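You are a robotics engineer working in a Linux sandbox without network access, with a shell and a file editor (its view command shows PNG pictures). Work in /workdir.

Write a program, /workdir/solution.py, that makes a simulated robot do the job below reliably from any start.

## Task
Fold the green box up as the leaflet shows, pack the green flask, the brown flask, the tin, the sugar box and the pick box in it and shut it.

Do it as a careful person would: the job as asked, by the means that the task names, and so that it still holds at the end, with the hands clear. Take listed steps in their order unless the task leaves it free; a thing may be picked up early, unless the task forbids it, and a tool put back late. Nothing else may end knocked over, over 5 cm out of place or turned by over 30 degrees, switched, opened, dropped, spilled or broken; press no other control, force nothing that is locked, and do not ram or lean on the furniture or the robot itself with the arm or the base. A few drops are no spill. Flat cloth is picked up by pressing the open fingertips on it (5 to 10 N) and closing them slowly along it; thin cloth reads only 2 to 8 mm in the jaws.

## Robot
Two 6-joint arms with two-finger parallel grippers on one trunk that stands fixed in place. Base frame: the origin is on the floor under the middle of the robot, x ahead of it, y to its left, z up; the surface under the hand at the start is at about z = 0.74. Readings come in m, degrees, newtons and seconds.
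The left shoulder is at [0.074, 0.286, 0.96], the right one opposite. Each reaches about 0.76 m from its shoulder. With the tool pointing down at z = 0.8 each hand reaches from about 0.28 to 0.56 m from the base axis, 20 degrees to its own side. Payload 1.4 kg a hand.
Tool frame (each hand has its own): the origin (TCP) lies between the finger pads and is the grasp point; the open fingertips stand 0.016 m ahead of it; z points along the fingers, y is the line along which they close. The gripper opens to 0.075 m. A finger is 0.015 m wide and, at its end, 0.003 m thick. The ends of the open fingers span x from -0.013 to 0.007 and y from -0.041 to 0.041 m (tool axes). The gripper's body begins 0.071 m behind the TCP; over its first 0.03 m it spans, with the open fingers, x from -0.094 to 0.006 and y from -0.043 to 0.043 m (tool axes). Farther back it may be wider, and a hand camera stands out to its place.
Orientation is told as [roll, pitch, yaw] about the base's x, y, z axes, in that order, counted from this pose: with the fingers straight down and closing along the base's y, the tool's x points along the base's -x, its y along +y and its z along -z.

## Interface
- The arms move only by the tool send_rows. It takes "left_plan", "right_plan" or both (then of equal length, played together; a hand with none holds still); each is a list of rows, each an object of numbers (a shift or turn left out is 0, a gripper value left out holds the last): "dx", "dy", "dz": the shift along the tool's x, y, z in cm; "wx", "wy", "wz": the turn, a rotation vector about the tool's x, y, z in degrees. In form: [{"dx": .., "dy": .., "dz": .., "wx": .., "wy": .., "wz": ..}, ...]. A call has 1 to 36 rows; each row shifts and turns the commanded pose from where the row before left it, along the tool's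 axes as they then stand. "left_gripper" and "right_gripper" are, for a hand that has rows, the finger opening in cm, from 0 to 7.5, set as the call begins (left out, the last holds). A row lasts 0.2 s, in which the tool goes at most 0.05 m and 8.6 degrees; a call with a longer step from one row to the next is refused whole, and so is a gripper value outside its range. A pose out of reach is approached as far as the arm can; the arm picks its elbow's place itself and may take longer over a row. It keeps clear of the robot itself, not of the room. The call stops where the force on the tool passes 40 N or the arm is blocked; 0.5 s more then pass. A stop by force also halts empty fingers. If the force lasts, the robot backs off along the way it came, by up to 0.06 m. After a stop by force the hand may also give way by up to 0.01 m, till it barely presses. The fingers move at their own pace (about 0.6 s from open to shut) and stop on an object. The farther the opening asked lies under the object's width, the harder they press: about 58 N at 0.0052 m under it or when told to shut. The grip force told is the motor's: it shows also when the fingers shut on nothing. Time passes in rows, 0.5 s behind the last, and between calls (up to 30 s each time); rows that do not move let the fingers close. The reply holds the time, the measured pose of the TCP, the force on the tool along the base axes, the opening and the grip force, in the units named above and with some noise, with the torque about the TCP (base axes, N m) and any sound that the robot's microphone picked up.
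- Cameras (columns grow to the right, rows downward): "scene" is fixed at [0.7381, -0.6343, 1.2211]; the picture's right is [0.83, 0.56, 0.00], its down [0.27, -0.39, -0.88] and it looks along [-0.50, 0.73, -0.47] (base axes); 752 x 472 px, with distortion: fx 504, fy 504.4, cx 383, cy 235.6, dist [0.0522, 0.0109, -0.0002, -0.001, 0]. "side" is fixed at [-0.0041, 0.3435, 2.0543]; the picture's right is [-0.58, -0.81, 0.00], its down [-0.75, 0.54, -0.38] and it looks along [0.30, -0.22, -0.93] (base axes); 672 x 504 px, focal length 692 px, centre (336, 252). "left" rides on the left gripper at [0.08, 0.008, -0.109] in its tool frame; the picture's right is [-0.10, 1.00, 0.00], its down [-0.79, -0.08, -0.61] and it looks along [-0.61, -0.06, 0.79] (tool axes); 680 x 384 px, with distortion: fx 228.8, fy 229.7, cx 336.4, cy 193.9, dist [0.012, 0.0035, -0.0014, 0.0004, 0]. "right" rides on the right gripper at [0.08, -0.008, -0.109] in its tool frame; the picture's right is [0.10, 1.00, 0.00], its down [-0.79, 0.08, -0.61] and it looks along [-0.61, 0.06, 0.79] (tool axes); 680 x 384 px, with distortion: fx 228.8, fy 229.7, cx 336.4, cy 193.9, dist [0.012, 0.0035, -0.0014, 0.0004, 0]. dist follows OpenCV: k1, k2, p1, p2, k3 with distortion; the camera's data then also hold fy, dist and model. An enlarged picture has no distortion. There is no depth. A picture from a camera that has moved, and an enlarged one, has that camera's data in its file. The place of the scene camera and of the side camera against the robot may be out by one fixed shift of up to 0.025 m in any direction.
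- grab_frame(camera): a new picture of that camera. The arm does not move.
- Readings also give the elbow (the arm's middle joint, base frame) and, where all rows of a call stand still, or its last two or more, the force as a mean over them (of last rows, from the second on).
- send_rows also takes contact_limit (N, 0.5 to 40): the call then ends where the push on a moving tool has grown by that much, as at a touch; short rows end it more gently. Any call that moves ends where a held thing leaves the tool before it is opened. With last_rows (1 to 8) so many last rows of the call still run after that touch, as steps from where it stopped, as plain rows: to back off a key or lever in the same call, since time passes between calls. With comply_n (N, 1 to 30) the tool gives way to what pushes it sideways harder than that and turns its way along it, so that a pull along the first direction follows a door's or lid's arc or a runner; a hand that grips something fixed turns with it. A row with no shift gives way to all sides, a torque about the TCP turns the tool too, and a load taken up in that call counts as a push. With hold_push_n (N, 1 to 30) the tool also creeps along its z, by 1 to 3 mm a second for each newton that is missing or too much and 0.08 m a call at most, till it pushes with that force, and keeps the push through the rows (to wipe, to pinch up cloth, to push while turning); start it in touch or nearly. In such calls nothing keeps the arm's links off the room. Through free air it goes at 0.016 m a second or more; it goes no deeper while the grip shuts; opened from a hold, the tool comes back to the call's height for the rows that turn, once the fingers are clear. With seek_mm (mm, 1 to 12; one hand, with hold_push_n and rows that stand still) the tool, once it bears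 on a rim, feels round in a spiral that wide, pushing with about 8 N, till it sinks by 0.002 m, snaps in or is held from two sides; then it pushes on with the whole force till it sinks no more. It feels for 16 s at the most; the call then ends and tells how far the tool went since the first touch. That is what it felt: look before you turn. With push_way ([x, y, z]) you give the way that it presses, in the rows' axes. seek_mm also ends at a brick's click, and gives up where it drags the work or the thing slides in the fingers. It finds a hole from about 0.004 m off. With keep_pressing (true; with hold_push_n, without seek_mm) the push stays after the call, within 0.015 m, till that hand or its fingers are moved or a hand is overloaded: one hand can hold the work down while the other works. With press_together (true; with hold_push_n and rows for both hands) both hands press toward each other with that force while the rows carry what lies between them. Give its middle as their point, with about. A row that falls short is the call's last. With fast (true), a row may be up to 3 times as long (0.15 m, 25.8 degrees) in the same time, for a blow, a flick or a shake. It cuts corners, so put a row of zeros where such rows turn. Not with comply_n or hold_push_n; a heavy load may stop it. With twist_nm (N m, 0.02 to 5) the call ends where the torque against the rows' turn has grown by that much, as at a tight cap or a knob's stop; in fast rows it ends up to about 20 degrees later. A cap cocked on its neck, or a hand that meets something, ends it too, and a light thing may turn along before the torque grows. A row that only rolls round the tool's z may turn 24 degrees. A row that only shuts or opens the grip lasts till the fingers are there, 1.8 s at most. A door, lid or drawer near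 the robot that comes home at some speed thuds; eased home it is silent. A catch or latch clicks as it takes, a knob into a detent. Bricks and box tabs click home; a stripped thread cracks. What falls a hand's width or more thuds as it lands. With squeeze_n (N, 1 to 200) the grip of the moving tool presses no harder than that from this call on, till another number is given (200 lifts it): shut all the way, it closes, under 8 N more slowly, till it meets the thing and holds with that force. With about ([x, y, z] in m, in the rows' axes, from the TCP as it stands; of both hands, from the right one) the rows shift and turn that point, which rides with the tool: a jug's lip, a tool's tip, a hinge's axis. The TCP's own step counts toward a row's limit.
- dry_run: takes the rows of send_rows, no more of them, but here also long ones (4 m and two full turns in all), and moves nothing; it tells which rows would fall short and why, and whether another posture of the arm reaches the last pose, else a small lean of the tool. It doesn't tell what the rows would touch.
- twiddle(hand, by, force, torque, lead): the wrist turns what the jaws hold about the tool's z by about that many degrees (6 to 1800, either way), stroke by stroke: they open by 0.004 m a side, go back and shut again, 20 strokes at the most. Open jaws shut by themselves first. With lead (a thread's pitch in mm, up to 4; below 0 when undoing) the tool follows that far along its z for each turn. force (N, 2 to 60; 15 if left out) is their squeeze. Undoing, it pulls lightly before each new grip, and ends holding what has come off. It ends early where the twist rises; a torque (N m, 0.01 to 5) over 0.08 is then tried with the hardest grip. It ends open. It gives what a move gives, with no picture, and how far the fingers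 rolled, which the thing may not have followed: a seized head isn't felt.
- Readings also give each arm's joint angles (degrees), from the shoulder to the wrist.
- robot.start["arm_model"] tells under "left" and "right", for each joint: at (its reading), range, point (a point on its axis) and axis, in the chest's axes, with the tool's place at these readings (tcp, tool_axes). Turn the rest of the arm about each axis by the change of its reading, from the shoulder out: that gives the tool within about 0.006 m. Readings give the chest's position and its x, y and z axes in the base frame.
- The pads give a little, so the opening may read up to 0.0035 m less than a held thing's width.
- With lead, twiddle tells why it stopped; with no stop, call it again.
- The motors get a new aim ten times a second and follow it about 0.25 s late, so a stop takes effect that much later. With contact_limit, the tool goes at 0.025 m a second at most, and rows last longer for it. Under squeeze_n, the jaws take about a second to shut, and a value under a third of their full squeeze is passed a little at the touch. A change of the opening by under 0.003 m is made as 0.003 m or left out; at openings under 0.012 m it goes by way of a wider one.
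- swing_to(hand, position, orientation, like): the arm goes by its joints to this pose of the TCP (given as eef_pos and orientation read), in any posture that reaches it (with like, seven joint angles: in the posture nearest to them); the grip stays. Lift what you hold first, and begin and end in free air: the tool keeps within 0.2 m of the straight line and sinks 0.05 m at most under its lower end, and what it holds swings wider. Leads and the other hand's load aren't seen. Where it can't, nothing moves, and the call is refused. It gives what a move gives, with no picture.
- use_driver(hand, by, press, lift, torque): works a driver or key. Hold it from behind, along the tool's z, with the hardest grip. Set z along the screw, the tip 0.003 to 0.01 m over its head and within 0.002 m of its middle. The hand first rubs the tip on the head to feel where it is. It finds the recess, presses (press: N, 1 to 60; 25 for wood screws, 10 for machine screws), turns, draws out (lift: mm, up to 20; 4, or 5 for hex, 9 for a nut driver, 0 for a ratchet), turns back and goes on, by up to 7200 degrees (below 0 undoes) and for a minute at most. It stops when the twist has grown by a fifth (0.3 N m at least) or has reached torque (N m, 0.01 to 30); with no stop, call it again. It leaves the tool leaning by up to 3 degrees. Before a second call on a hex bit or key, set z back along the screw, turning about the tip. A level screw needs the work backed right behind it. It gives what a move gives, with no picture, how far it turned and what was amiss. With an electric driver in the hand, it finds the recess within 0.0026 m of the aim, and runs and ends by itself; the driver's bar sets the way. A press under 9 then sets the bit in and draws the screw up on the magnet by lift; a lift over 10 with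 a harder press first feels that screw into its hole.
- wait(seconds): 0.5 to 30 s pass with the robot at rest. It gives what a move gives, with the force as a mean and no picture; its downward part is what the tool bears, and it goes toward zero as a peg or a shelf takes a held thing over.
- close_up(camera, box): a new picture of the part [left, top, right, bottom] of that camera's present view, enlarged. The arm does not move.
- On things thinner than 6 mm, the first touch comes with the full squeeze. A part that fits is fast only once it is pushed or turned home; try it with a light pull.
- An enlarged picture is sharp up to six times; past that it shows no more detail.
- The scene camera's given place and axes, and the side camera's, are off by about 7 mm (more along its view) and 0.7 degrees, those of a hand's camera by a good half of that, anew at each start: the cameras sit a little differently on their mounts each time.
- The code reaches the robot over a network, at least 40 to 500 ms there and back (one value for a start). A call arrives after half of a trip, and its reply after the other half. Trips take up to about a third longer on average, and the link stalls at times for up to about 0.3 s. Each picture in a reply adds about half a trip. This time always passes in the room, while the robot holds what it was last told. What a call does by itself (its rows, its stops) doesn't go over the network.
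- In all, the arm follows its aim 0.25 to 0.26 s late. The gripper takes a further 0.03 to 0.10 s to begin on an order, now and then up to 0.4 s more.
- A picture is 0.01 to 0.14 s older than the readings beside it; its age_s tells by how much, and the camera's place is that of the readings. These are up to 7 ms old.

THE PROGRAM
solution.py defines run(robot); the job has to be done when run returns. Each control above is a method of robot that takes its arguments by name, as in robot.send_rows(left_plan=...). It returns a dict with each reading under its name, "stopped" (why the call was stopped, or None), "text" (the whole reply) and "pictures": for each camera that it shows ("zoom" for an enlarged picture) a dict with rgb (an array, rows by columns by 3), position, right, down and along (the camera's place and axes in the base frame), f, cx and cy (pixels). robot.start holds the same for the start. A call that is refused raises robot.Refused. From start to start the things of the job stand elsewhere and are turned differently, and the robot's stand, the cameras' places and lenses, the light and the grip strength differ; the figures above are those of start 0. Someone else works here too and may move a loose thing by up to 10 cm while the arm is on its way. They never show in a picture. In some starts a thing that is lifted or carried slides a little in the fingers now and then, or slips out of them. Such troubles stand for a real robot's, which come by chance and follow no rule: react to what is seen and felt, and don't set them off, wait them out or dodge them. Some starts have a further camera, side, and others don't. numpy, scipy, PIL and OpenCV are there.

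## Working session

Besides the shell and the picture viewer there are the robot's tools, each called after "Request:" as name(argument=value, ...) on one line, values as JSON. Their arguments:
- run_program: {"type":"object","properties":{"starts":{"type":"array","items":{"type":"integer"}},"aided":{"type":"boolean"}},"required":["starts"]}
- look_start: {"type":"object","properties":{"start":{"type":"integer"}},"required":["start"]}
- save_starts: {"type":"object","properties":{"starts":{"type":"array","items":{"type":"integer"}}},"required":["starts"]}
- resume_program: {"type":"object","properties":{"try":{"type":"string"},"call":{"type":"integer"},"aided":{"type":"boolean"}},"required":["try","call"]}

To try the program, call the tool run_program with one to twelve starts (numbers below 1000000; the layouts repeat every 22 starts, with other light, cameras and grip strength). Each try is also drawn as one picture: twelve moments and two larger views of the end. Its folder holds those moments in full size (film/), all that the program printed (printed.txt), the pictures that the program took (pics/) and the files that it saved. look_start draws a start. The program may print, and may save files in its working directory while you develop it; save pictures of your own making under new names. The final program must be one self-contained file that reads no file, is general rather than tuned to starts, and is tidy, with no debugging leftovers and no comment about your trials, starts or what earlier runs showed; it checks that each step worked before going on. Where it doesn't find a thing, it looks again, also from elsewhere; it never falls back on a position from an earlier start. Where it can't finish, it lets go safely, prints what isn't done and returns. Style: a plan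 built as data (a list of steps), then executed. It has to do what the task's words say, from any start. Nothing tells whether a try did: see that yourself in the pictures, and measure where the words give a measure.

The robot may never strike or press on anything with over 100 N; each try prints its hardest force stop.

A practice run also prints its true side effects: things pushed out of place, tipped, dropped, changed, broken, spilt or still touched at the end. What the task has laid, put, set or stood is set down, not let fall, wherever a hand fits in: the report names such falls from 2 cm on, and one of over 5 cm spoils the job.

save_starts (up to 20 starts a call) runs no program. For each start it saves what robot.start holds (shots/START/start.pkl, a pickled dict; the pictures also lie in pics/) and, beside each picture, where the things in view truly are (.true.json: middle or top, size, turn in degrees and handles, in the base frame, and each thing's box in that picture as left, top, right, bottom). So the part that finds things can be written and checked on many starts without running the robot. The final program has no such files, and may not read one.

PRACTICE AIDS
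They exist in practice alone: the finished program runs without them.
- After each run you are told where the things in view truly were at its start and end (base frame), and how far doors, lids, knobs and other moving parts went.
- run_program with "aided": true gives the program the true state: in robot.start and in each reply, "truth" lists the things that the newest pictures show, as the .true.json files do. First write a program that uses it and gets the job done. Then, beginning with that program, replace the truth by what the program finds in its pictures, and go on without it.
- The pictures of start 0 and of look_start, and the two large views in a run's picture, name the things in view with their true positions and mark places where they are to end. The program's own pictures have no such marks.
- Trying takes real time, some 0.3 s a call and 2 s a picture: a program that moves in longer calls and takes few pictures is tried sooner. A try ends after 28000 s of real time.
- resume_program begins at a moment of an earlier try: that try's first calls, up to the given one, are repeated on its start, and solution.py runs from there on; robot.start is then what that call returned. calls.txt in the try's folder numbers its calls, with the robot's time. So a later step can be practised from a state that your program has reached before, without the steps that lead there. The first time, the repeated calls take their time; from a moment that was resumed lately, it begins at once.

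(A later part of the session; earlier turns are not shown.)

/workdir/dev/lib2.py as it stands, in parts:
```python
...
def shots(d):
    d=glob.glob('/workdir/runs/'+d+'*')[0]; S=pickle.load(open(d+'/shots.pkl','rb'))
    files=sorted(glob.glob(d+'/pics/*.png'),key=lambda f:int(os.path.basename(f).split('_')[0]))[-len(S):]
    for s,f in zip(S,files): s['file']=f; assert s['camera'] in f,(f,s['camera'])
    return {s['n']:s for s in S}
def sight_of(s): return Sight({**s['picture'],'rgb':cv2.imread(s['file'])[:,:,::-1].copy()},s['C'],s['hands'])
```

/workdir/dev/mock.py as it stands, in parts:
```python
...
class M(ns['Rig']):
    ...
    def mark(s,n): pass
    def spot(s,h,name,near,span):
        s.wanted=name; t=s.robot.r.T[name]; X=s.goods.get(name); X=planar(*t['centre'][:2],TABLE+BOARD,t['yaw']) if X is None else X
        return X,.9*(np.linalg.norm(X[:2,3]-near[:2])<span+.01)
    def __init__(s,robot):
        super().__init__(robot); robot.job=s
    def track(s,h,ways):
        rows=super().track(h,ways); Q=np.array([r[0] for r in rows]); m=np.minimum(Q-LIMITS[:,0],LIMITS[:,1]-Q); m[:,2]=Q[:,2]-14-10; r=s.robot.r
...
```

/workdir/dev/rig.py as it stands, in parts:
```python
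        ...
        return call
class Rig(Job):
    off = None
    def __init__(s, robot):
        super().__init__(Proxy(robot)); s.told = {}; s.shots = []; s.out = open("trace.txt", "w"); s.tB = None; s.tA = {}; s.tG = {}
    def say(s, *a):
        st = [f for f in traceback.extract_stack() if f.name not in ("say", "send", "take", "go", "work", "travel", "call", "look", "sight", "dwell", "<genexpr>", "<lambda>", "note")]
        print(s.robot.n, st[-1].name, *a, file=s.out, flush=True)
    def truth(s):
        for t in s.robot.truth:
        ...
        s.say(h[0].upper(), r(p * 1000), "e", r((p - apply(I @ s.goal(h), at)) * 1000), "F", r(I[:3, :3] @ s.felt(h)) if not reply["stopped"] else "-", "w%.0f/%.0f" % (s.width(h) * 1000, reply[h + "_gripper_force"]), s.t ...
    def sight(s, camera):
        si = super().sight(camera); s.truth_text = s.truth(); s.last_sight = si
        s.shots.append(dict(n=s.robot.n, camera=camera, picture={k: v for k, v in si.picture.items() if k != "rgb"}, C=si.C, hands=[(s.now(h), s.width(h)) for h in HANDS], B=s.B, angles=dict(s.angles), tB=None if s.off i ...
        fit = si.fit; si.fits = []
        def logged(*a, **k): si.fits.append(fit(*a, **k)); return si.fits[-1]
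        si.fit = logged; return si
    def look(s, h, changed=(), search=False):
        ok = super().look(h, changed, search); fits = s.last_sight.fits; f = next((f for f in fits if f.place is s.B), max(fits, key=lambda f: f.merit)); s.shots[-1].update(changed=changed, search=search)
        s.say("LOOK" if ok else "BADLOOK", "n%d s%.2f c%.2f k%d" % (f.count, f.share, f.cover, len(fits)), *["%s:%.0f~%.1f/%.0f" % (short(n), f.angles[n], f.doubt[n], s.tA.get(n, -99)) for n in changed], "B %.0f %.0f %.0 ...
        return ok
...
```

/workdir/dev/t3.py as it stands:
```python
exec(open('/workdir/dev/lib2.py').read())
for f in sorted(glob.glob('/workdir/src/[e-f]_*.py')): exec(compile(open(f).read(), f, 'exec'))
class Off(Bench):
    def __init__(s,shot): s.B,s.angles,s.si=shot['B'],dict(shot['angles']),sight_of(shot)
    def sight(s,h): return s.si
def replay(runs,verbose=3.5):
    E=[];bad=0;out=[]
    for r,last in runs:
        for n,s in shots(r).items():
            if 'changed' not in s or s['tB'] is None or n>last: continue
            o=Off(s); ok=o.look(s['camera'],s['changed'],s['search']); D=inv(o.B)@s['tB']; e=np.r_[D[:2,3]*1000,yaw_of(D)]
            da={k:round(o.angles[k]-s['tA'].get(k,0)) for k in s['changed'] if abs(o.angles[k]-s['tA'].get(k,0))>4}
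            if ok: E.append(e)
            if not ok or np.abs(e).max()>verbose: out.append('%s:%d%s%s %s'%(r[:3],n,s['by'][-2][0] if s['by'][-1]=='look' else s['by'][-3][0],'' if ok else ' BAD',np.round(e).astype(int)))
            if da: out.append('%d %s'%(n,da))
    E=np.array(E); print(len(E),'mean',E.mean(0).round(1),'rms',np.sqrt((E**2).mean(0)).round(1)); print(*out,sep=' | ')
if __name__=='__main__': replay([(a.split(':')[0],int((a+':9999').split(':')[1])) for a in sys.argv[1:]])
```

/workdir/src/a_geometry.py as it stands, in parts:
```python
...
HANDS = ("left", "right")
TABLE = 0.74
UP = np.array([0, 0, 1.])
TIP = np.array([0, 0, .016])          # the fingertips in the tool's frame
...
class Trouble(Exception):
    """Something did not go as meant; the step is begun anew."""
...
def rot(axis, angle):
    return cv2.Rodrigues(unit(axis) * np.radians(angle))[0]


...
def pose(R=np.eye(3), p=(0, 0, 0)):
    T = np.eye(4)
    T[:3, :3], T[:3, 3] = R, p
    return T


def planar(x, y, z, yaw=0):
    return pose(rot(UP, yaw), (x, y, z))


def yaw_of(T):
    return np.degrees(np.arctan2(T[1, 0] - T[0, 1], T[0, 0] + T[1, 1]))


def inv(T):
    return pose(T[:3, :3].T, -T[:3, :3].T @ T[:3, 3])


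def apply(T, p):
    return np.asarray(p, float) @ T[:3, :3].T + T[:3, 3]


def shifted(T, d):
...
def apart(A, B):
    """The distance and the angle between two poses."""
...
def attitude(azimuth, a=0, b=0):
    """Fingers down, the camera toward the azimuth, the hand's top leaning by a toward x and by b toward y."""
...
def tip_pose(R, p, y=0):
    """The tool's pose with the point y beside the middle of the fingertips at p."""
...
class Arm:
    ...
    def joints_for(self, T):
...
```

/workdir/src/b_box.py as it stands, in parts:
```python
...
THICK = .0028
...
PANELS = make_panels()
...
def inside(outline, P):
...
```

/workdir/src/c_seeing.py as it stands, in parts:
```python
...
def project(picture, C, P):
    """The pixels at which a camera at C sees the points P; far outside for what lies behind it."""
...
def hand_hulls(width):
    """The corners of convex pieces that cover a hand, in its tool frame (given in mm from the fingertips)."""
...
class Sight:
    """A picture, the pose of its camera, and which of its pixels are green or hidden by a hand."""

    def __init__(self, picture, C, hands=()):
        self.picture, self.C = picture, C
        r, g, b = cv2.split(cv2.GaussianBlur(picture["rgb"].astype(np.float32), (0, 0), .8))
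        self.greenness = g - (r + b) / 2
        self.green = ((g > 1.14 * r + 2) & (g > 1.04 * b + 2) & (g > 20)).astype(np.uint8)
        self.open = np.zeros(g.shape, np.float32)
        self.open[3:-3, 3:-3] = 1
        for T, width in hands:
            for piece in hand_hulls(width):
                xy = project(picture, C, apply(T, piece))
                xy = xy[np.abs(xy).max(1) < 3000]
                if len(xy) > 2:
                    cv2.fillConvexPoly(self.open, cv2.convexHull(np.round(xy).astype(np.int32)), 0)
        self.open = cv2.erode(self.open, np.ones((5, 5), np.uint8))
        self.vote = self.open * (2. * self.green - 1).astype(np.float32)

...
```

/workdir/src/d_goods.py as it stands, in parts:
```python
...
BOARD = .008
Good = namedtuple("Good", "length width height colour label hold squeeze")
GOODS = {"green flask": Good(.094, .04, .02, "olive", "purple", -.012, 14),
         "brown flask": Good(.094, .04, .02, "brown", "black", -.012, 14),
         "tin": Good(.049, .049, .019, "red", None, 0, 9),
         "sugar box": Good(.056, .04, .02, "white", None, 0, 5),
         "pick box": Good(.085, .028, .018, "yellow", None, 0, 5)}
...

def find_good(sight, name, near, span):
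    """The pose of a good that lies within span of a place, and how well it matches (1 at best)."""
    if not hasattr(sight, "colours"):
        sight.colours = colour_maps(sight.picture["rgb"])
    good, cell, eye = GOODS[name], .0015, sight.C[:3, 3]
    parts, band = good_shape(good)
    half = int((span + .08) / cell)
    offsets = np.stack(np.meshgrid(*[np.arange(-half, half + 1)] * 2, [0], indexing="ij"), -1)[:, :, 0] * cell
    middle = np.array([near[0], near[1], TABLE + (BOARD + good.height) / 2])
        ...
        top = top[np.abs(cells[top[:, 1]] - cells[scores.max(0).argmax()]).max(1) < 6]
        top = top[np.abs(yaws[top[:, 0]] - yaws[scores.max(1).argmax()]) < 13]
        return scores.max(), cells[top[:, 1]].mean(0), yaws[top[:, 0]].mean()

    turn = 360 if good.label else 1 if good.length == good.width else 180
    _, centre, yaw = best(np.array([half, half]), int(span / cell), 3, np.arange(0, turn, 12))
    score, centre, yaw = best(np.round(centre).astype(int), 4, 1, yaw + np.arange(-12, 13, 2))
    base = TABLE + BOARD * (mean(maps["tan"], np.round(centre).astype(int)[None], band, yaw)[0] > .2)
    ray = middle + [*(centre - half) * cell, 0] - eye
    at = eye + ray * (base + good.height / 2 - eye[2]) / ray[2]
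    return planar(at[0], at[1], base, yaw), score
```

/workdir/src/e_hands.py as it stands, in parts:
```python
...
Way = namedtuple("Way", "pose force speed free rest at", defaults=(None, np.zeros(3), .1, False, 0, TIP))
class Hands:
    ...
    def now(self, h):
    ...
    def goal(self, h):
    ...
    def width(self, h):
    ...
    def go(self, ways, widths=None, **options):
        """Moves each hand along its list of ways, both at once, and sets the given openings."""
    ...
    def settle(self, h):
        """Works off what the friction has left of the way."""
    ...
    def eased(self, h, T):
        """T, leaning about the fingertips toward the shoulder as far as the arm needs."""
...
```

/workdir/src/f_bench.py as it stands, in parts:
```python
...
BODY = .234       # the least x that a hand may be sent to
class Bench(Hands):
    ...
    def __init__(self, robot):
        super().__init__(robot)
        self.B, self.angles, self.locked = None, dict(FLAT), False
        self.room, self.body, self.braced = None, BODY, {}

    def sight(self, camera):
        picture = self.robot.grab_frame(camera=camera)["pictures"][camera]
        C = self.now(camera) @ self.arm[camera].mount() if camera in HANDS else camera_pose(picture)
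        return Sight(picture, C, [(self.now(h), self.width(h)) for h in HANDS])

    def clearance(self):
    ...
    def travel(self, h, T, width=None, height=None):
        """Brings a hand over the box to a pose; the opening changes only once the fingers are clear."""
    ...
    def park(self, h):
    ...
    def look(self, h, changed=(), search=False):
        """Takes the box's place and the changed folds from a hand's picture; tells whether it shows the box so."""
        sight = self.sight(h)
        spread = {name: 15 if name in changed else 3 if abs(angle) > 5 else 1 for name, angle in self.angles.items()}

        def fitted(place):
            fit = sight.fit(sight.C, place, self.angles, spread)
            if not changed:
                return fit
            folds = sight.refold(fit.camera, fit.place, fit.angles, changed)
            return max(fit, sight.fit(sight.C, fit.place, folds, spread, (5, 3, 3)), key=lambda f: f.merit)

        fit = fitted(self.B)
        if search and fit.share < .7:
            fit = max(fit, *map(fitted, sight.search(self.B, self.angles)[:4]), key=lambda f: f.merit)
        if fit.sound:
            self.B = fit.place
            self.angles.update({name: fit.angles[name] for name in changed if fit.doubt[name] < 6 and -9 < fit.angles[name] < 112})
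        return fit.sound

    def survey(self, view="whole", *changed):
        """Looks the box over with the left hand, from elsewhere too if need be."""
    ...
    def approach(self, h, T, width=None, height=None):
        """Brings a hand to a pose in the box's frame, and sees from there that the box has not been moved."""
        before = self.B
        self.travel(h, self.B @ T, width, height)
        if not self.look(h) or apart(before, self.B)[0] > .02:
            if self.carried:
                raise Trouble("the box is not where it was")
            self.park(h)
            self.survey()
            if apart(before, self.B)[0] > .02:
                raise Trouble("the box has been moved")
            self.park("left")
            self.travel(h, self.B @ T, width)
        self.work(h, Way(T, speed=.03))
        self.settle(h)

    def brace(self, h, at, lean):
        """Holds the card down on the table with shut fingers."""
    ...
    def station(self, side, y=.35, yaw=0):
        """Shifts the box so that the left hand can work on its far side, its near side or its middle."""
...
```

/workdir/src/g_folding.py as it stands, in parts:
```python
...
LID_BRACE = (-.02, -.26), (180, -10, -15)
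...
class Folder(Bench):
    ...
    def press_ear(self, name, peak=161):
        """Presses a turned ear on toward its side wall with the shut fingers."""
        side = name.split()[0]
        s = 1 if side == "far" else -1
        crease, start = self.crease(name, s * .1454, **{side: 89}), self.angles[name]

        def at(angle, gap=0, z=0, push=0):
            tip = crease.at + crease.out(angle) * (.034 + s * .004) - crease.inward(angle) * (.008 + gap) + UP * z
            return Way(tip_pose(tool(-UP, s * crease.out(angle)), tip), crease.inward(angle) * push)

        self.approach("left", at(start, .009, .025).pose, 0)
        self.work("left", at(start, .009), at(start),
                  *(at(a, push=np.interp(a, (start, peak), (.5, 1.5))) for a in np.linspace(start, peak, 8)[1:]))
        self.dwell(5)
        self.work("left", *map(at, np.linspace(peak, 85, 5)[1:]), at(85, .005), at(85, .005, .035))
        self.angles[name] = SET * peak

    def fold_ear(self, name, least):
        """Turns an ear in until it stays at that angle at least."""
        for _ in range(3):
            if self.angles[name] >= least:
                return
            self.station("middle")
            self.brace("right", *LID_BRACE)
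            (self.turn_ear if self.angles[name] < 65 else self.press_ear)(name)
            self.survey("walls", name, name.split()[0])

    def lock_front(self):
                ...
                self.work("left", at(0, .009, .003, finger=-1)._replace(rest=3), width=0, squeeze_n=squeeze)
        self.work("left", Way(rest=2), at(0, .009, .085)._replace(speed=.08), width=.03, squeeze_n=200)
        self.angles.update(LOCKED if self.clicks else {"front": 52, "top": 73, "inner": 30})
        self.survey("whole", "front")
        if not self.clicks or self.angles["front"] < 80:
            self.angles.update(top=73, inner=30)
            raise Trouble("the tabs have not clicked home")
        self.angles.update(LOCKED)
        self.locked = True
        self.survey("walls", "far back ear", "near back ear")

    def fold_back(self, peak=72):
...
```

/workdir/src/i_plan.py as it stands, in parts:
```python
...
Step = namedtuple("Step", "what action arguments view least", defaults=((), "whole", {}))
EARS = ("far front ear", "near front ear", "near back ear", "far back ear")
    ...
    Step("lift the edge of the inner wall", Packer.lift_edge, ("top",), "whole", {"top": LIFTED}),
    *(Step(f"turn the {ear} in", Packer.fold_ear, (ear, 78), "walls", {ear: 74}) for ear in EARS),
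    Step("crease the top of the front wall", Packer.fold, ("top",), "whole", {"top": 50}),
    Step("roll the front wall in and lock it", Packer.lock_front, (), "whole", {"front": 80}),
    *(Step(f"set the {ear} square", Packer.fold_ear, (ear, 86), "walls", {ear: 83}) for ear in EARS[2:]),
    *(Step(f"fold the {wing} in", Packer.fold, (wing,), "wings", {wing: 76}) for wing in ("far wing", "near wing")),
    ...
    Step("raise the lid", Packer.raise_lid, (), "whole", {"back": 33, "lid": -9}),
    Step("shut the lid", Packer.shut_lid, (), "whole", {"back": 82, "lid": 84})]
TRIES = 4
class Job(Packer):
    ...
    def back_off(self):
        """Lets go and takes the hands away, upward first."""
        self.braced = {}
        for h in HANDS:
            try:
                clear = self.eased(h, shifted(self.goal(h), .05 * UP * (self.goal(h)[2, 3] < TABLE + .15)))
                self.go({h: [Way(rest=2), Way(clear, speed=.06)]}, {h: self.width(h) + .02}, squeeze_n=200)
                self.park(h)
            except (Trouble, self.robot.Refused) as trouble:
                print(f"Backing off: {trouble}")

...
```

```bash
cd /workdir && cat > src/h_packing.py <<'E'


# ---------------------------------------------------------------- packing
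# The tray is turned with its lid away from the robot, so that the goods can be carried low.

PACKING = .26, 80         # the tray's y and yaw
HANDOVER = .045           # the y at which the right hand lays a good down for the left one
# Each good's place in the tray, and how far the hand leans away from the side wall there. The tin lies beside
# the brown flask's neck, where there is room for a finger; v is given for that neck toward the front.
SLOTS = {"green flask": (-.066, .004, 6), "brown flask": (-.016, .004, 0), "tin": (.031, .031, 0),
         "sugar box": (.033, -.032, 0), "pick box": (.075, 0, -6)}
ROOM = np.array([[-.099, -.08], [.099, .066]])        # what the wings and the flap leave free
CARRY = {"right": .07, "left": .095}
LOOKOUTS = [("scene", None), *(("right", tip_pose(attitude(*lean), (x, y, .96))) for x, y, lean in (
    (.42, -.18, (270, 0, -15)), (.42, -.33, (270, 0, -15)), (.45, -.25, (180, -15)), (.4, 0, (225, -10, -15)))),
            ("left", tip_pose(attitude(180, -15), (.45, .12, .98))), ("left", tip_pose(attitude(180, -10), (.42, .35, .98)))]


class Packer(Folder):
    """Packs the goods: the right hand lays each down between the arms, and the left one takes it on from there."""

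    def handover(self):
        return planar(max(.36, self.room[0] + .06), HANDOVER, TABLE, 180)

    def spot(self, camera, name, near, span):
        """Where a new picture shows a good, or None."""
        X, score = find_good(self.sight(camera), name, near, span, self.B)
        return X if score > SURE else None

    def glimpses(self, name):
        """Where a good seems to lie, as seen from one place after another."""
        for camera, lookout in LOOKOUTS:
            if lookout is not None:
                self.park("left" if camera == "right" else "right")
                self.travel(camera, self.eased(camera, lookout), 0)
            X = self.spot(camera, name, (.46, -.03) if lookout is None else lookout[:2, 3], .46 if lookout is None else .25)
            if X is not None:
                yield X

    def grasp_for(self, h, name, X, to):
        """The grasp, in the good's frame, that the arm reaches best both at X and with its camera along the x of to."""
        good, options = GOODS[name], []
        for spin in range(0, 360, 30 if good.length == good.width else 180):
            for tilt in range(-36, 21, 4):
                G = tip_pose(attitude(spin) @ rot((0, 1, 0), tilt), (good.hold, 0, .007))
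                reached = [self.arm[h].joints_for(shifted(Y @ G, .035 * UP)) for Y in (X, to @ planar(0, 0, 0, -spin))]
                margin = min(min(m, q[2] - 32) for q, m in reached)
                options.append((abs(tilt + 8) + 10 * max(0, 6 - margin) - .1 * margin, G, spin))
        return min(options, key=lambda option: option[0])[1:]

    def take_up(self, h, name, X, to):
        """Takes the good that seems to lie at X; tells the hand's pose that lays it at to, or None if it is not there."""
        good = GOODS[name]
        for _ in range(4):
            G, spin = self.grasp_for(h, name, X, to)
            clear = CARRY[h] if X[0, 3] < self.B[0, 3] + .05 or X[1, 3] < 0 else None
            self.travel(h, shifted(X @ G, .04 * UP), good.width + .024, clear)
            seemed, X = X, self.spot(h, name, X[:2, 3], .12)
            if X is None:
                return None
            turns = (yaw_of(inv(X) @ seemed),) if good.length == good.width else () if good.label else (0, 180)
            X = min([X @ planar(0, 0, 0, turn) for turn in turns] or [X], key=lambda Y: apart(Y, seemed)[1])
            if apart(X, seemed)[0] < .02 and apart(X, seemed)[1] < 15:
                break
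        else:
            raise Trouble(f"the {name} does not lie still")
        self.go({h: [Way(shifted(X @ G, .025 * UP), speed=.04)]})
        self.settle(h)
        self.go({h: [Way(X @ G, speed=.04)]})
        if (self.now(h) - self.goal(h))[2, 3] > .008:
            raise Trouble(f"the fingers do not get round the {name}")
        self.go({h: [Way(rest=6)]}, {h: 0}, squeeze_n=good.squeeze)
        if not good.height - .006 < self.width(h) < good.width + .006:
            raise Trouble(f"the {name} is not between the fingers")
        self.carried = h, name, inv(G)
        return planar(0, 0, 0, -spin) @ G

    def lay(self, T):
        """Sets the carried good down from above, with the hand at T."""
        h, name, _ = self.carried
        if self.width(h) < .01:
            raise Trouble(f"the {name} has slipped from the fingers")
        self.go({h: [Way(shifted(T, .028 * UP), speed=.06)]})
        self.settle(h)
        self.go({h: [Way(T, speed=.03), Way(force=-1.5 * UP, rest=1)]})
        self.carried = None
        self.go({h: [Way(rest=2), Way(shifted(T, .03 * UP), speed=.04), Way(shifted(T, .07 * UP))]},
                {h: self.width(h) + .007}, squeeze_n=200)

    def carry(self, T):
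        h = self.carried[0]
        self.travel(h, shifted(T, UP * (TABLE + CARRY[h] - apply(T, TIP)[2])), height=CARRY[h])

    def slot(self, name):
        """A good's place in the tray's frame, its x toward the front wall."""
        u, v, lean = SLOTS[name]
        neck = np.sign(self.packed["brown flask"][1, 0]) if "brown flask" in self.packed else 1
        return pose(rot((0, 1, 0), lean) @ rot(UP, 90), (u, v * neck - .003, THICK / 2 + abs(lean) * .0003))

    def lies_packed(self, name):
        """Looks into the tray and tells whether the good lies in it, clear of where the wings and the flap go."""
        self.packed.pop(name, None)
        self.survey("walls")
        X = self.spot("left", name, self.B[:2, 3], .1)
        if X is not None:
            outline = apply(inv(self.B) @ X, GOODS[name].outline)[:, :2]
            if (ROOM[0] < outline).all() and (outline < ROOM[1]).all():
                self.packed[name] = inv(self.B) @ X
        return name in self.packed

    def pack(self, name):
        self.station("middle", *PACKING)
        for X in self.glimpses(name):
            if (np.abs(apply(inv(self.B), X[:3, 3])[:2]) < ROOM[1]).all() and self.lies_packed(name):
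                return
            if X[1, 3] < HANDOVER - .04:
                if self.goal("left")[1, 3] < .2:
                    self.park("left")
                hold = self.take_up("right", name, X, self.handover())
                if hold is None:
                    continue
                self.carry(self.handover() @ hold)
                X = self.handover() @ hold @ self.carried[2]
                self.lay(self.handover() @ hold)
            self.park("right")
            hold = self.take_up("left", name, X, self.B @ self.slot(name))
            if hold is not None:
                self.carry(self.B @ self.slot(name) @ hold)
                if not self.look("left", search=True):
                    raise Trouble("the box is not where it was")
                self.carry(self.B @ self.slot(name) @ hold)
                self.lay(self.B @ self.slot(name) @ hold)
                if self.lies_packed(name):
                    return
                raise Trouble(f"the {name} does not lie well in the box")
        raise Trouble(f"the {name} is not to be seen")
E
python - <<'E'
def sub(f,a,b):
    s=open(f).read(); assert s.count(a)==1,(f,a,s.count(a)); open(f,'w').write(s.replace(a,b))
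f='/workdir/src/d_goods.py'
sub(f,'''Good = namedtuple("Good", "length width height colour label hold squeeze")
''','''SURE = .33        # the least match of a good that is taken as seen


class Good(namedtuple("Good", "length width height colour label hold squeeze")):
    """A good's size and colours, where along its length it is held, and how hard."""

    @property
    def outline(self):
        if self.length == self.width:
            return np.array([rot(UP, angle)[:, 0] for angle in range(0, 360, 30)]) * self.width / 2
        return np.array([(1, 1, 0), (-1, 1, 0), (-1, -1, 0), (1, -1, 0)]) * [self.length / 2, self.width / 2, 0]

    @property
    def hull(self):
        return np.vstack([self.outline * 1.1, self.outline * 1.1 + self.height * UP])


''')
sub(f,'def find_good(sight, name, near, span):','def find_good(sight, name, near, span, B):')
sub(f,'''    ray = middle + [*(centre - half) * cell, 0] - eye
''','''    ray = middle + [*(centre - half) * cell, 0] - eye
    if inside(PANELS["base"].outline, apply(inv(B), [eye + ray]))[0]:
        base = TABLE + THICK
''')
f='/workdir/src/c_seeing.py'
sub(f,'''    """A picture, the pose of its camera, and which of its pixels are green or hidden by a hand."""

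    def __init__(self, picture, C, hands=()):''','''    """A picture, the pose of its camera, and which of its pixels are green or hidden by the given convex pieces."""

    def __init__(self, picture, C, hiding=()):''')
sub(f,'''        for T, width in hands:
            for piece in hand_hulls(width):
                xy = project(picture, C, apply(T, piece))
                xy = xy[np.abs(xy).max(1) < 3000]
                if len(xy) > 2:
                    cv2.fillConvexPoly(self.open, cv2.convexHull(np.round(xy).astype(np.int32)), 0)
''','''        for piece in hiding:
            xy = project(picture, C, piece)
            xy = xy[np.abs(xy).max(1) < 3000]
            if len(xy) > 2:
                cv2.fillConvexPoly(self.open, cv2.convexHull(np.round(xy).astype(np.int32)), 0)
''')
f='/workdir/src/f_bench.py'
sub(f,'''        return Sight(picture, C, [(self.now(h), self.width(h)) for h in HANDS])
''','''        hiding = [apply(self.now(h), piece) for h in HANDS for piece in hand_hulls(self.width(h))]
        hiding += [apply(self.B @ X, GOODS[name].hull) for name, X in self.packed.items() if goods_hide]
        if self.carried:
            h, name, X = self.carried
            hiding.append(apply(self.now(h) @ X, GOODS[name].hull))
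        return Sight(picture, C, hiding)
''')
sub(f,'def sight(self, camera):','def sight(self, camera, goods_hide=False):')
sub(f,'''        sight = self.sight(h)
        spread''','''        sight = self.sight(h, goods_hide=True)
        spread''')
sub(f,'self.room, self.body, self.braced = None, BODY, {}','self.room, self.body, self.braced, self.packed = None, BODY, {}, {}')
sub(f,'''            if self.carried:
                raise Trouble("the box is not where it was")
''','')
f='/workdir/src/i_plan.py'
sub(f,'''    Step("shut the lid"''','''    *(Step(f"pack the {name}", Packer.pack, (name,), "walls") for name in GOODS),
    Step("shut the lid"''')
sub(f,'''*(Step(f"set the {ear} square", Packer.fold_ear, (ear, 86), "walls", {ear: 83}) for ear in EARS[2:]),''','''*(Step(f"press the {ear} square", Packer.square_ear, (ear,), "walls", {ear: 78}) for ear in EARS[2:]),''')
sub(f,'Packer.fold_ear, (ear, 78)','Packer.fold_ear, (ear,)')
sub(f,'''        self.braced = {}
        for h in HANDS:
            try:
''','''        self.braced = {}
        for h in HANDS:
            try:
                if self.carried and self.carried[0] == h:
                    self.set_down()
''')
f='/workdir/src/h_packing.py'
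sub(f,'''    def slot(self, name):''','''    def set_down(self):
        """Lays what a hand still holds down at the handover."""
        h, _, X = self.carried
        try:
            if self.width(h) > .01:
                T = self.handover() @ planar(0, 0, 0, -yaw_of(inv(X))) @ inv(X)
                self.carry(T)
                self.lay(T)
        finally:
            self.carried = None

    def slot(self, name):''')
f='/workdir/src/g_folding.py'
sub(f,'''    def fold_ear(self, name, least):
        """Turns an ear in until it stays at that angle at least."""
        for _ in range(3):
            if self.angles[name] >= least:
                return
            self.station("middle")
            self.brace("right", *LID_BRACE)
            (self.turn_ear if self.angles[name] < 65 else self.press_ear)(name)
            self.survey("walls", name, name.split()[0])
''','''    def square_ear(self, name):
        """Turns an ear in, or presses it on if it has been turned before."""
        self.station("middle")
        self.brace("right", *LID_BRACE)
        (self.turn_ear if self.angles[name] < 65 else self.press_ear)(name)
        self.survey("walls", name, name.split()[0])

    def fold_ear(self, name):
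        """Turns an ear in until it stays nearly square."""
        for _ in range(3):
            if self.angles[name] < 78:
                self.square_ear(name)
''')
sub(f,'''s * .1454, **{side: 89}), self.angles[name]''','''s * .1454, **{side: 89}), min(self.angles[name], 83)''')
sub(f,'''        self.locked = True
        self.survey("walls", "far back ear", "near back ear")
''','''        self.locked = True
''')
f='/workdir/dev/rig.py'
sub(f,'''    def sight(s, camera):
        si = super().sight(camera);''','''    def spot(s, camera, name, near, span):
        X = super().spot(camera, name, near, span); t = s.tG.get(name); s.shots[-1].update(good=name, near=near, span=span); e = ""
        if X is not None and t and s.off is not None: D = inv(X) @ s.off @ planar(*t["centre"], t["yaw"]); e = "err %.0f %.0f z%.0f yaw %.0f" % (*D[:2, 3] * 1000, (D[2, 3] - GOODS[name].height / 2) * 1000, yaw_of(D))
        s.say("SPOT", camera, name, "%.2f" % s.last_sight.score, e, "" if X is None else np.round(X[:2, 3], 3)); return X
    def sight(s, camera, goods_hide=False):
        si = super().sight(camera, goods_hide);''')
sub(f,'''class Rig(Job):''','''_find = find_good
def find_good(sight, *a): X, sight.score = _find(sight, *a); return X, sight.score
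class Rig(Job):''')
sub(f,'B=s.B, angles=','packed=dict(s.packed), carried=s.carried, B=s.B, angles=')
f='/workdir/dev/lib2.py'
sub(f,"s['C'],s['hands'])","s['C'],[apply(T,p) for T,w in s['hands'] for p in hand_hulls(w)]+([apply(s['B']@X,GOODS[n].hull) for n,X in s.get('packed',{}).items()]+([apply(s['hands'][HANDS.index(s['carried'][0])][0]@s['carried'][2],GOODS[s['carried'][1]].hull)] if s.get('carried') else []) if 'changed' in s else []))")
sub('/workdir/dev/t3.py','def sight(s,h):','def sight(s,h,goods_hide=False):')
f='/workdir/dev/mock.py'
s=open(f).read(); a=s.index('    def spot('); b=s.index('    def __init__(s,robot)')
s=s[:a]+'''    def spot(s,h,name,near,span):
        s.wanted=name; t=s.robot.r.T[name]; X=s.lying.get(name); X=planar(*t['centre'][:2],TABLE+BOARD,t['yaw']) if X is None else X
        return X if np.abs(X[:2,3]-near[:2]).max()<span+.01 else None
    lying={}
    def lay(s,T): X=T@s.carried[2]; s.lying={**s.lying,s.carried[1]:planar(*X[:3,3],yaw_of(X))}; super().lay(T)
'''+s[b:]
open(f,'w').write(s)
E
dev/mk.sh && python dev/mock.py 0 7 10 13 16
```

```text
0 calls 394 | rows | 3955 | lowx 0.246 | (4, 'left', 'J6', 'lift_edge', 'pinch') | cpu 19
7 Trying to pack the sugar box: the right hand does not reach so far | GAVE UP at 20 | calls 372 | rows | 3715 | lowx 0.237 | (2, 'left', 'J4', 'lift_edge', 'pinch') | cpu 18
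10 calls 394 | rows | 3930 | lowx 0.238 | (3, 'left', 'J6', 'pinch', 'approach') | cpu 18
13 Trying to pack the sugar box: the right hand does not reach so far | GAVE UP at 20 | calls 372 | rows | 3709 | lowx 0.273 | (2, 'left', 'J4', 'lift_edge', 'pinch') | cpu 18
16 calls 430 | rows | 4244 | lowx 0.220 | (2, 'left', 'J4', 'lift_edge', 'pinch') | cpu 21
```

```bash
cd /workdir && ls src dev && wc -l src/* && cat dev/mk.sh && cat src/h_packing.py
```

```text
dev:
core.py
e1.py
e2.py
e3.py
e4.py
e5.py
e6.py
exp.py
hands.py
job.py
kin.py
lib.py
lib2.py
mk.sh
mock.py
model.py
p1.py
p2.py
p3.py
p4.py
p5.py
plan.py
rig.py
t1.py
t2.py
t3.py
t4.py
t5.py
v.py
x1.py

src:
a_geometry.py
b_box.py
c_seeing.py
d_goods.py
e_hands.py
f_bench.py
g_folding.py
h_packing.py
i_plan.py
  245 src/a_geometry.py
  124 src/b_box.py
  236 src/c_seeing.py
  106 src/d_goods.py
  143 src/e_hands.py
  215 src/f_bench.py
  293 src/g_folding.py
  147 src/h_packing.py
   62 src/i_plan.py
 1571 total
#!/bin/bash
# mk.sh final | mk.sh [LAST] [RUNDIR FIRST] [extra.py]
cd /workdir; cat src/*.py > solution.py
[ "$1" = final ] && exit
cat dev/rig.py >> solution.py
if [ -n "$2" ]; then d=$(basename $(ls -d runs/$2*)); echo "RESUME, FIRST, LAST = '$d/ck_$3.pkl', $3, ${1:-None}" >> solution.py; echo $d $(grep " CK $3\$" runs/$d/trace.txt); else echo "RESUME, FIRST, LAST = None, 0, ${1:-None}" >> solution.py; fi
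[ -n "$4" ] && cat $4 >> solution.py
python -m py_compile solution.py


# ---------------------------------------------------------------- packing
# The tray is turned with its lid away from the robot, so that the goods can be carried low.

PACKING = .26, 80         # the tray's y and yaw
HANDOVER = .045           # the y at which the right hand lays a good down for the left one
# Each good's place in the tray, and how far the hand leans away from the side wall there. The tin lies beside
# the brown flask's neck, where there is room for a finger; v is given for that neck toward the front.
SLOTS = {"green flask": (-.066, .004, 6), "brown flask": (-.016, .004, 0), "tin": (.031, .031, 0),
         "sugar box": (.033, -.032, 0), "pick box": (.075, 0, -6)}
ROOM = np.array([[-.099, -.08], [.099, .066]])        # what the wings and the flap leave free
CARRY = {"right": .07, "left": .095}
LOOKOUTS = [("scene", None), *(("right", tip_pose(attitude(*lean), (x, y, .96))) for x, y, lean in (
    (.42, -.18, (270, 0, -15)), (.42, -.33, (270, 0, -15)), (.45, -.25, (180, -15)), (.4, 0, (225, -10, -15)))),
            ("left", tip_pose(attitude(180, -15), (.45, .12, .98))), ("left", tip_pose(attitude(180, -10), (.42, .35, .98)))]


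class Packer(Folder):
    """Packs the goods: the right hand lays each down between the arms, and the left one takes it on from there."""

    def handover(self):
        return planar(max(.36, self.room[0] + .06), HANDOVER, TABLE, 180)

    def spot(self, camera, name, near, span):
        """Where a new picture shows a good, or None."""
        X, score = find_good(self.sight(camera), name, near, span, self.B)
        return X if score > SURE else None

    def glimpses(self, name):
        """Where a good seems to lie, as seen from one place after another."""
        for camera, lookout in LOOKOUTS:
            if lookout is not None:
                self.park("left" if camera == "right" else "right")
                self.travel(camera, self.eased(camera, lookout), 0)
            X = self.spot(camera, name, (.46, -.03) if lookout is None else lookout[:2, 3], .46 if lookout is None else .25)
            if X is not None:
                yield X

    def grasp_for(self, h, name, X, to):
        """The grasp, in the good's frame, that the arm reaches best both at X and with its camera along the x of to."""
        good, options = GOODS[name], []
        for spin in range(0, 360, 30 if good.length == good.width else 180):
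            for tilt in range(-36, 21, 4):
                G = tip_pose(attitude(spin) @ rot((0, 1, 0), tilt), (good.hold, 0, .007))
                reached = [self.arm[h].joints_for(shifted(Y @ G, .035 * UP)) for Y in (X, to @ planar(0, 0, 0, -spin))]
                margin = min(min(m, q[2] - 32) for q, m in reached)
                options.append((abs(tilt + 8) + 10 * max(0, 6 - margin) - .1 * margin, G, spin))
        return min(options, key=lambda option: option[0])[1:]

    def take_up(self, h, name, X, to):
        """Takes the good that seems to lie at X; tells the hand's pose that lays it at to, or None if it is not there."""
        good = GOODS[name]
        for _ in range(4):
            G, spin = self.grasp_for(h, name, X, to)
            clear = CARRY[h] if X[0, 3] < self.B[0, 3] + .05 or X[1, 3] < 0 else None
            self.travel(h, shifted(X @ G, .04 * UP), good.width + .024, clear)
            seemed, X = X, self.spot(h, name, X[:2, 3], .12)
            if X is None:
                return None
            turns = (yaw_of(inv(X) @ seemed),) if good.length == good.width else () if good.label else (0, 180)
            X = min([X @ planar(0, 0, 0, turn) for turn in turns] or [X], key=lambda Y: apart(Y, seemed)[1])
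            if apart(X, seemed)[0] < .02 and apart(X, seemed)[1] < 15:
                break
        else:
            raise Trouble(f"the {name} does not lie still")
        self.go({h: [Way(shifted(X @ G, .025 * UP), speed=.04)]})
        self.settle(h)
        self.go({h: [Way(X @ G, speed=.04)]})
        if (self.now(h) - self.goal(h))[2, 3] > .008:
            raise Trouble(f"the fingers do not get round the {name}")
        self.go({h: [Way(rest=6)]}, {h: 0}, squeeze_n=good.squeeze)
        if not good.height - .006 < self.width(h) < good.width + .006:
            raise Trouble(f"the {name} is not between the fingers")
        self.carried = h, name, inv(G)
        return planar(0, 0, 0, -spin) @ G

    def lay(self, T):
        """Sets the carried good down from above, with the hand at T."""
        h, name, _ = self.carried
        if self.width(h) < .01:
            raise Trouble(f"the {name} has slipped from the fingers")
        self.go({h: [Way(shifted(T, .028 * UP), speed=.06)]})
        self.settle(h)
        self.go({h: [Way(T, speed=.03), Way(force=-1.5 * UP, rest=1)]})
        self.carried = None
        self.go({h: [Way(rest=2), Way(shifted(T, .03 * UP), speed=.04), Way(shifted(T, .07 * UP))]},
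                {h: self.width(h) + .007}, squeeze_n=200)

    def carry(self, T):
        h = self.carried[0]
        self.travel(h, shifted(T, UP * (TABLE + CARRY[h] - apply(T, TIP)[2])), height=CARRY[h])

    def set_down(self):
        """Lays what a hand still holds down at the handover."""
        h, _, X = self.carried
        try:
            if self.width(h) > .01:
                T = self.handover() @ planar(0, 0, 0, -yaw_of(inv(X))) @ inv(X)
                self.carry(T)
                self.lay(T)
        finally:
            self.carried = None

    def slot(self, name):
        """A good's place in the tray's frame, its x toward the front wall."""
        u, v, lean = SLOTS[name]
        neck = np.sign(self.packed["brown flask"][1, 0]) if "brown flask" in self.packed else 1
        return pose(rot((0, 1, 0), lean) @ rot(UP, 90), (u, v * neck - .003, THICK / 2 + abs(lean) * .0003))

    def lies_packed(self, name):
        """Looks into the tray and tells whether the good lies in it, clear of where the wings and the flap go."""
        self.packed.pop(name, None)
        self.survey("walls")
        X = self.spot("left", name, self.B[:2, 3], .1)
        if X is not None:
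            outline = apply(inv(self.B) @ X, GOODS[name].outline)[:, :2]
            if (ROOM[0] < outline).all() and (outline < ROOM[1]).all():
                self.packed[name] = inv(self.B) @ X
        return name in self.packed

    def pack(self, name):
        self.station("middle", *PACKING)
        for X in self.glimpses(name):
            if (np.abs(apply(inv(self.B), X[:3, 3])[:2]) < ROOM[1]).all() and self.lies_packed(name):
                return
            if X[1, 3] < HANDOVER - .04:
                if self.goal("left")[1, 3] < .2:
                    self.park("left")
                hold = self.take_up("right", name, X, self.handover())
                if hold is None:
                    continue
                self.carry(self.handover() @ hold)
                X = self.handover() @ hold @ self.carried[2]
                self.lay(self.handover() @ hold)
            self.park("right")
            hold = self.take_up("left", name, X, self.B @ self.slot(name))
            if hold is not None:
                self.carry(self.B @ self.slot(name) @ hold)
                if not self.look("left", search=True):
                    raise Trouble("the box is not where it was")
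                self.carry(self.B @ self.slot(name) @ hold)
                self.lay(self.B @ self.slot(name) @ hold)
                if self.lies_packed(name):
                    return
                raise Trouble(f"the {name} does not lie well in the box")
        raise Trouble(f"the {name} is not to be seen")
```

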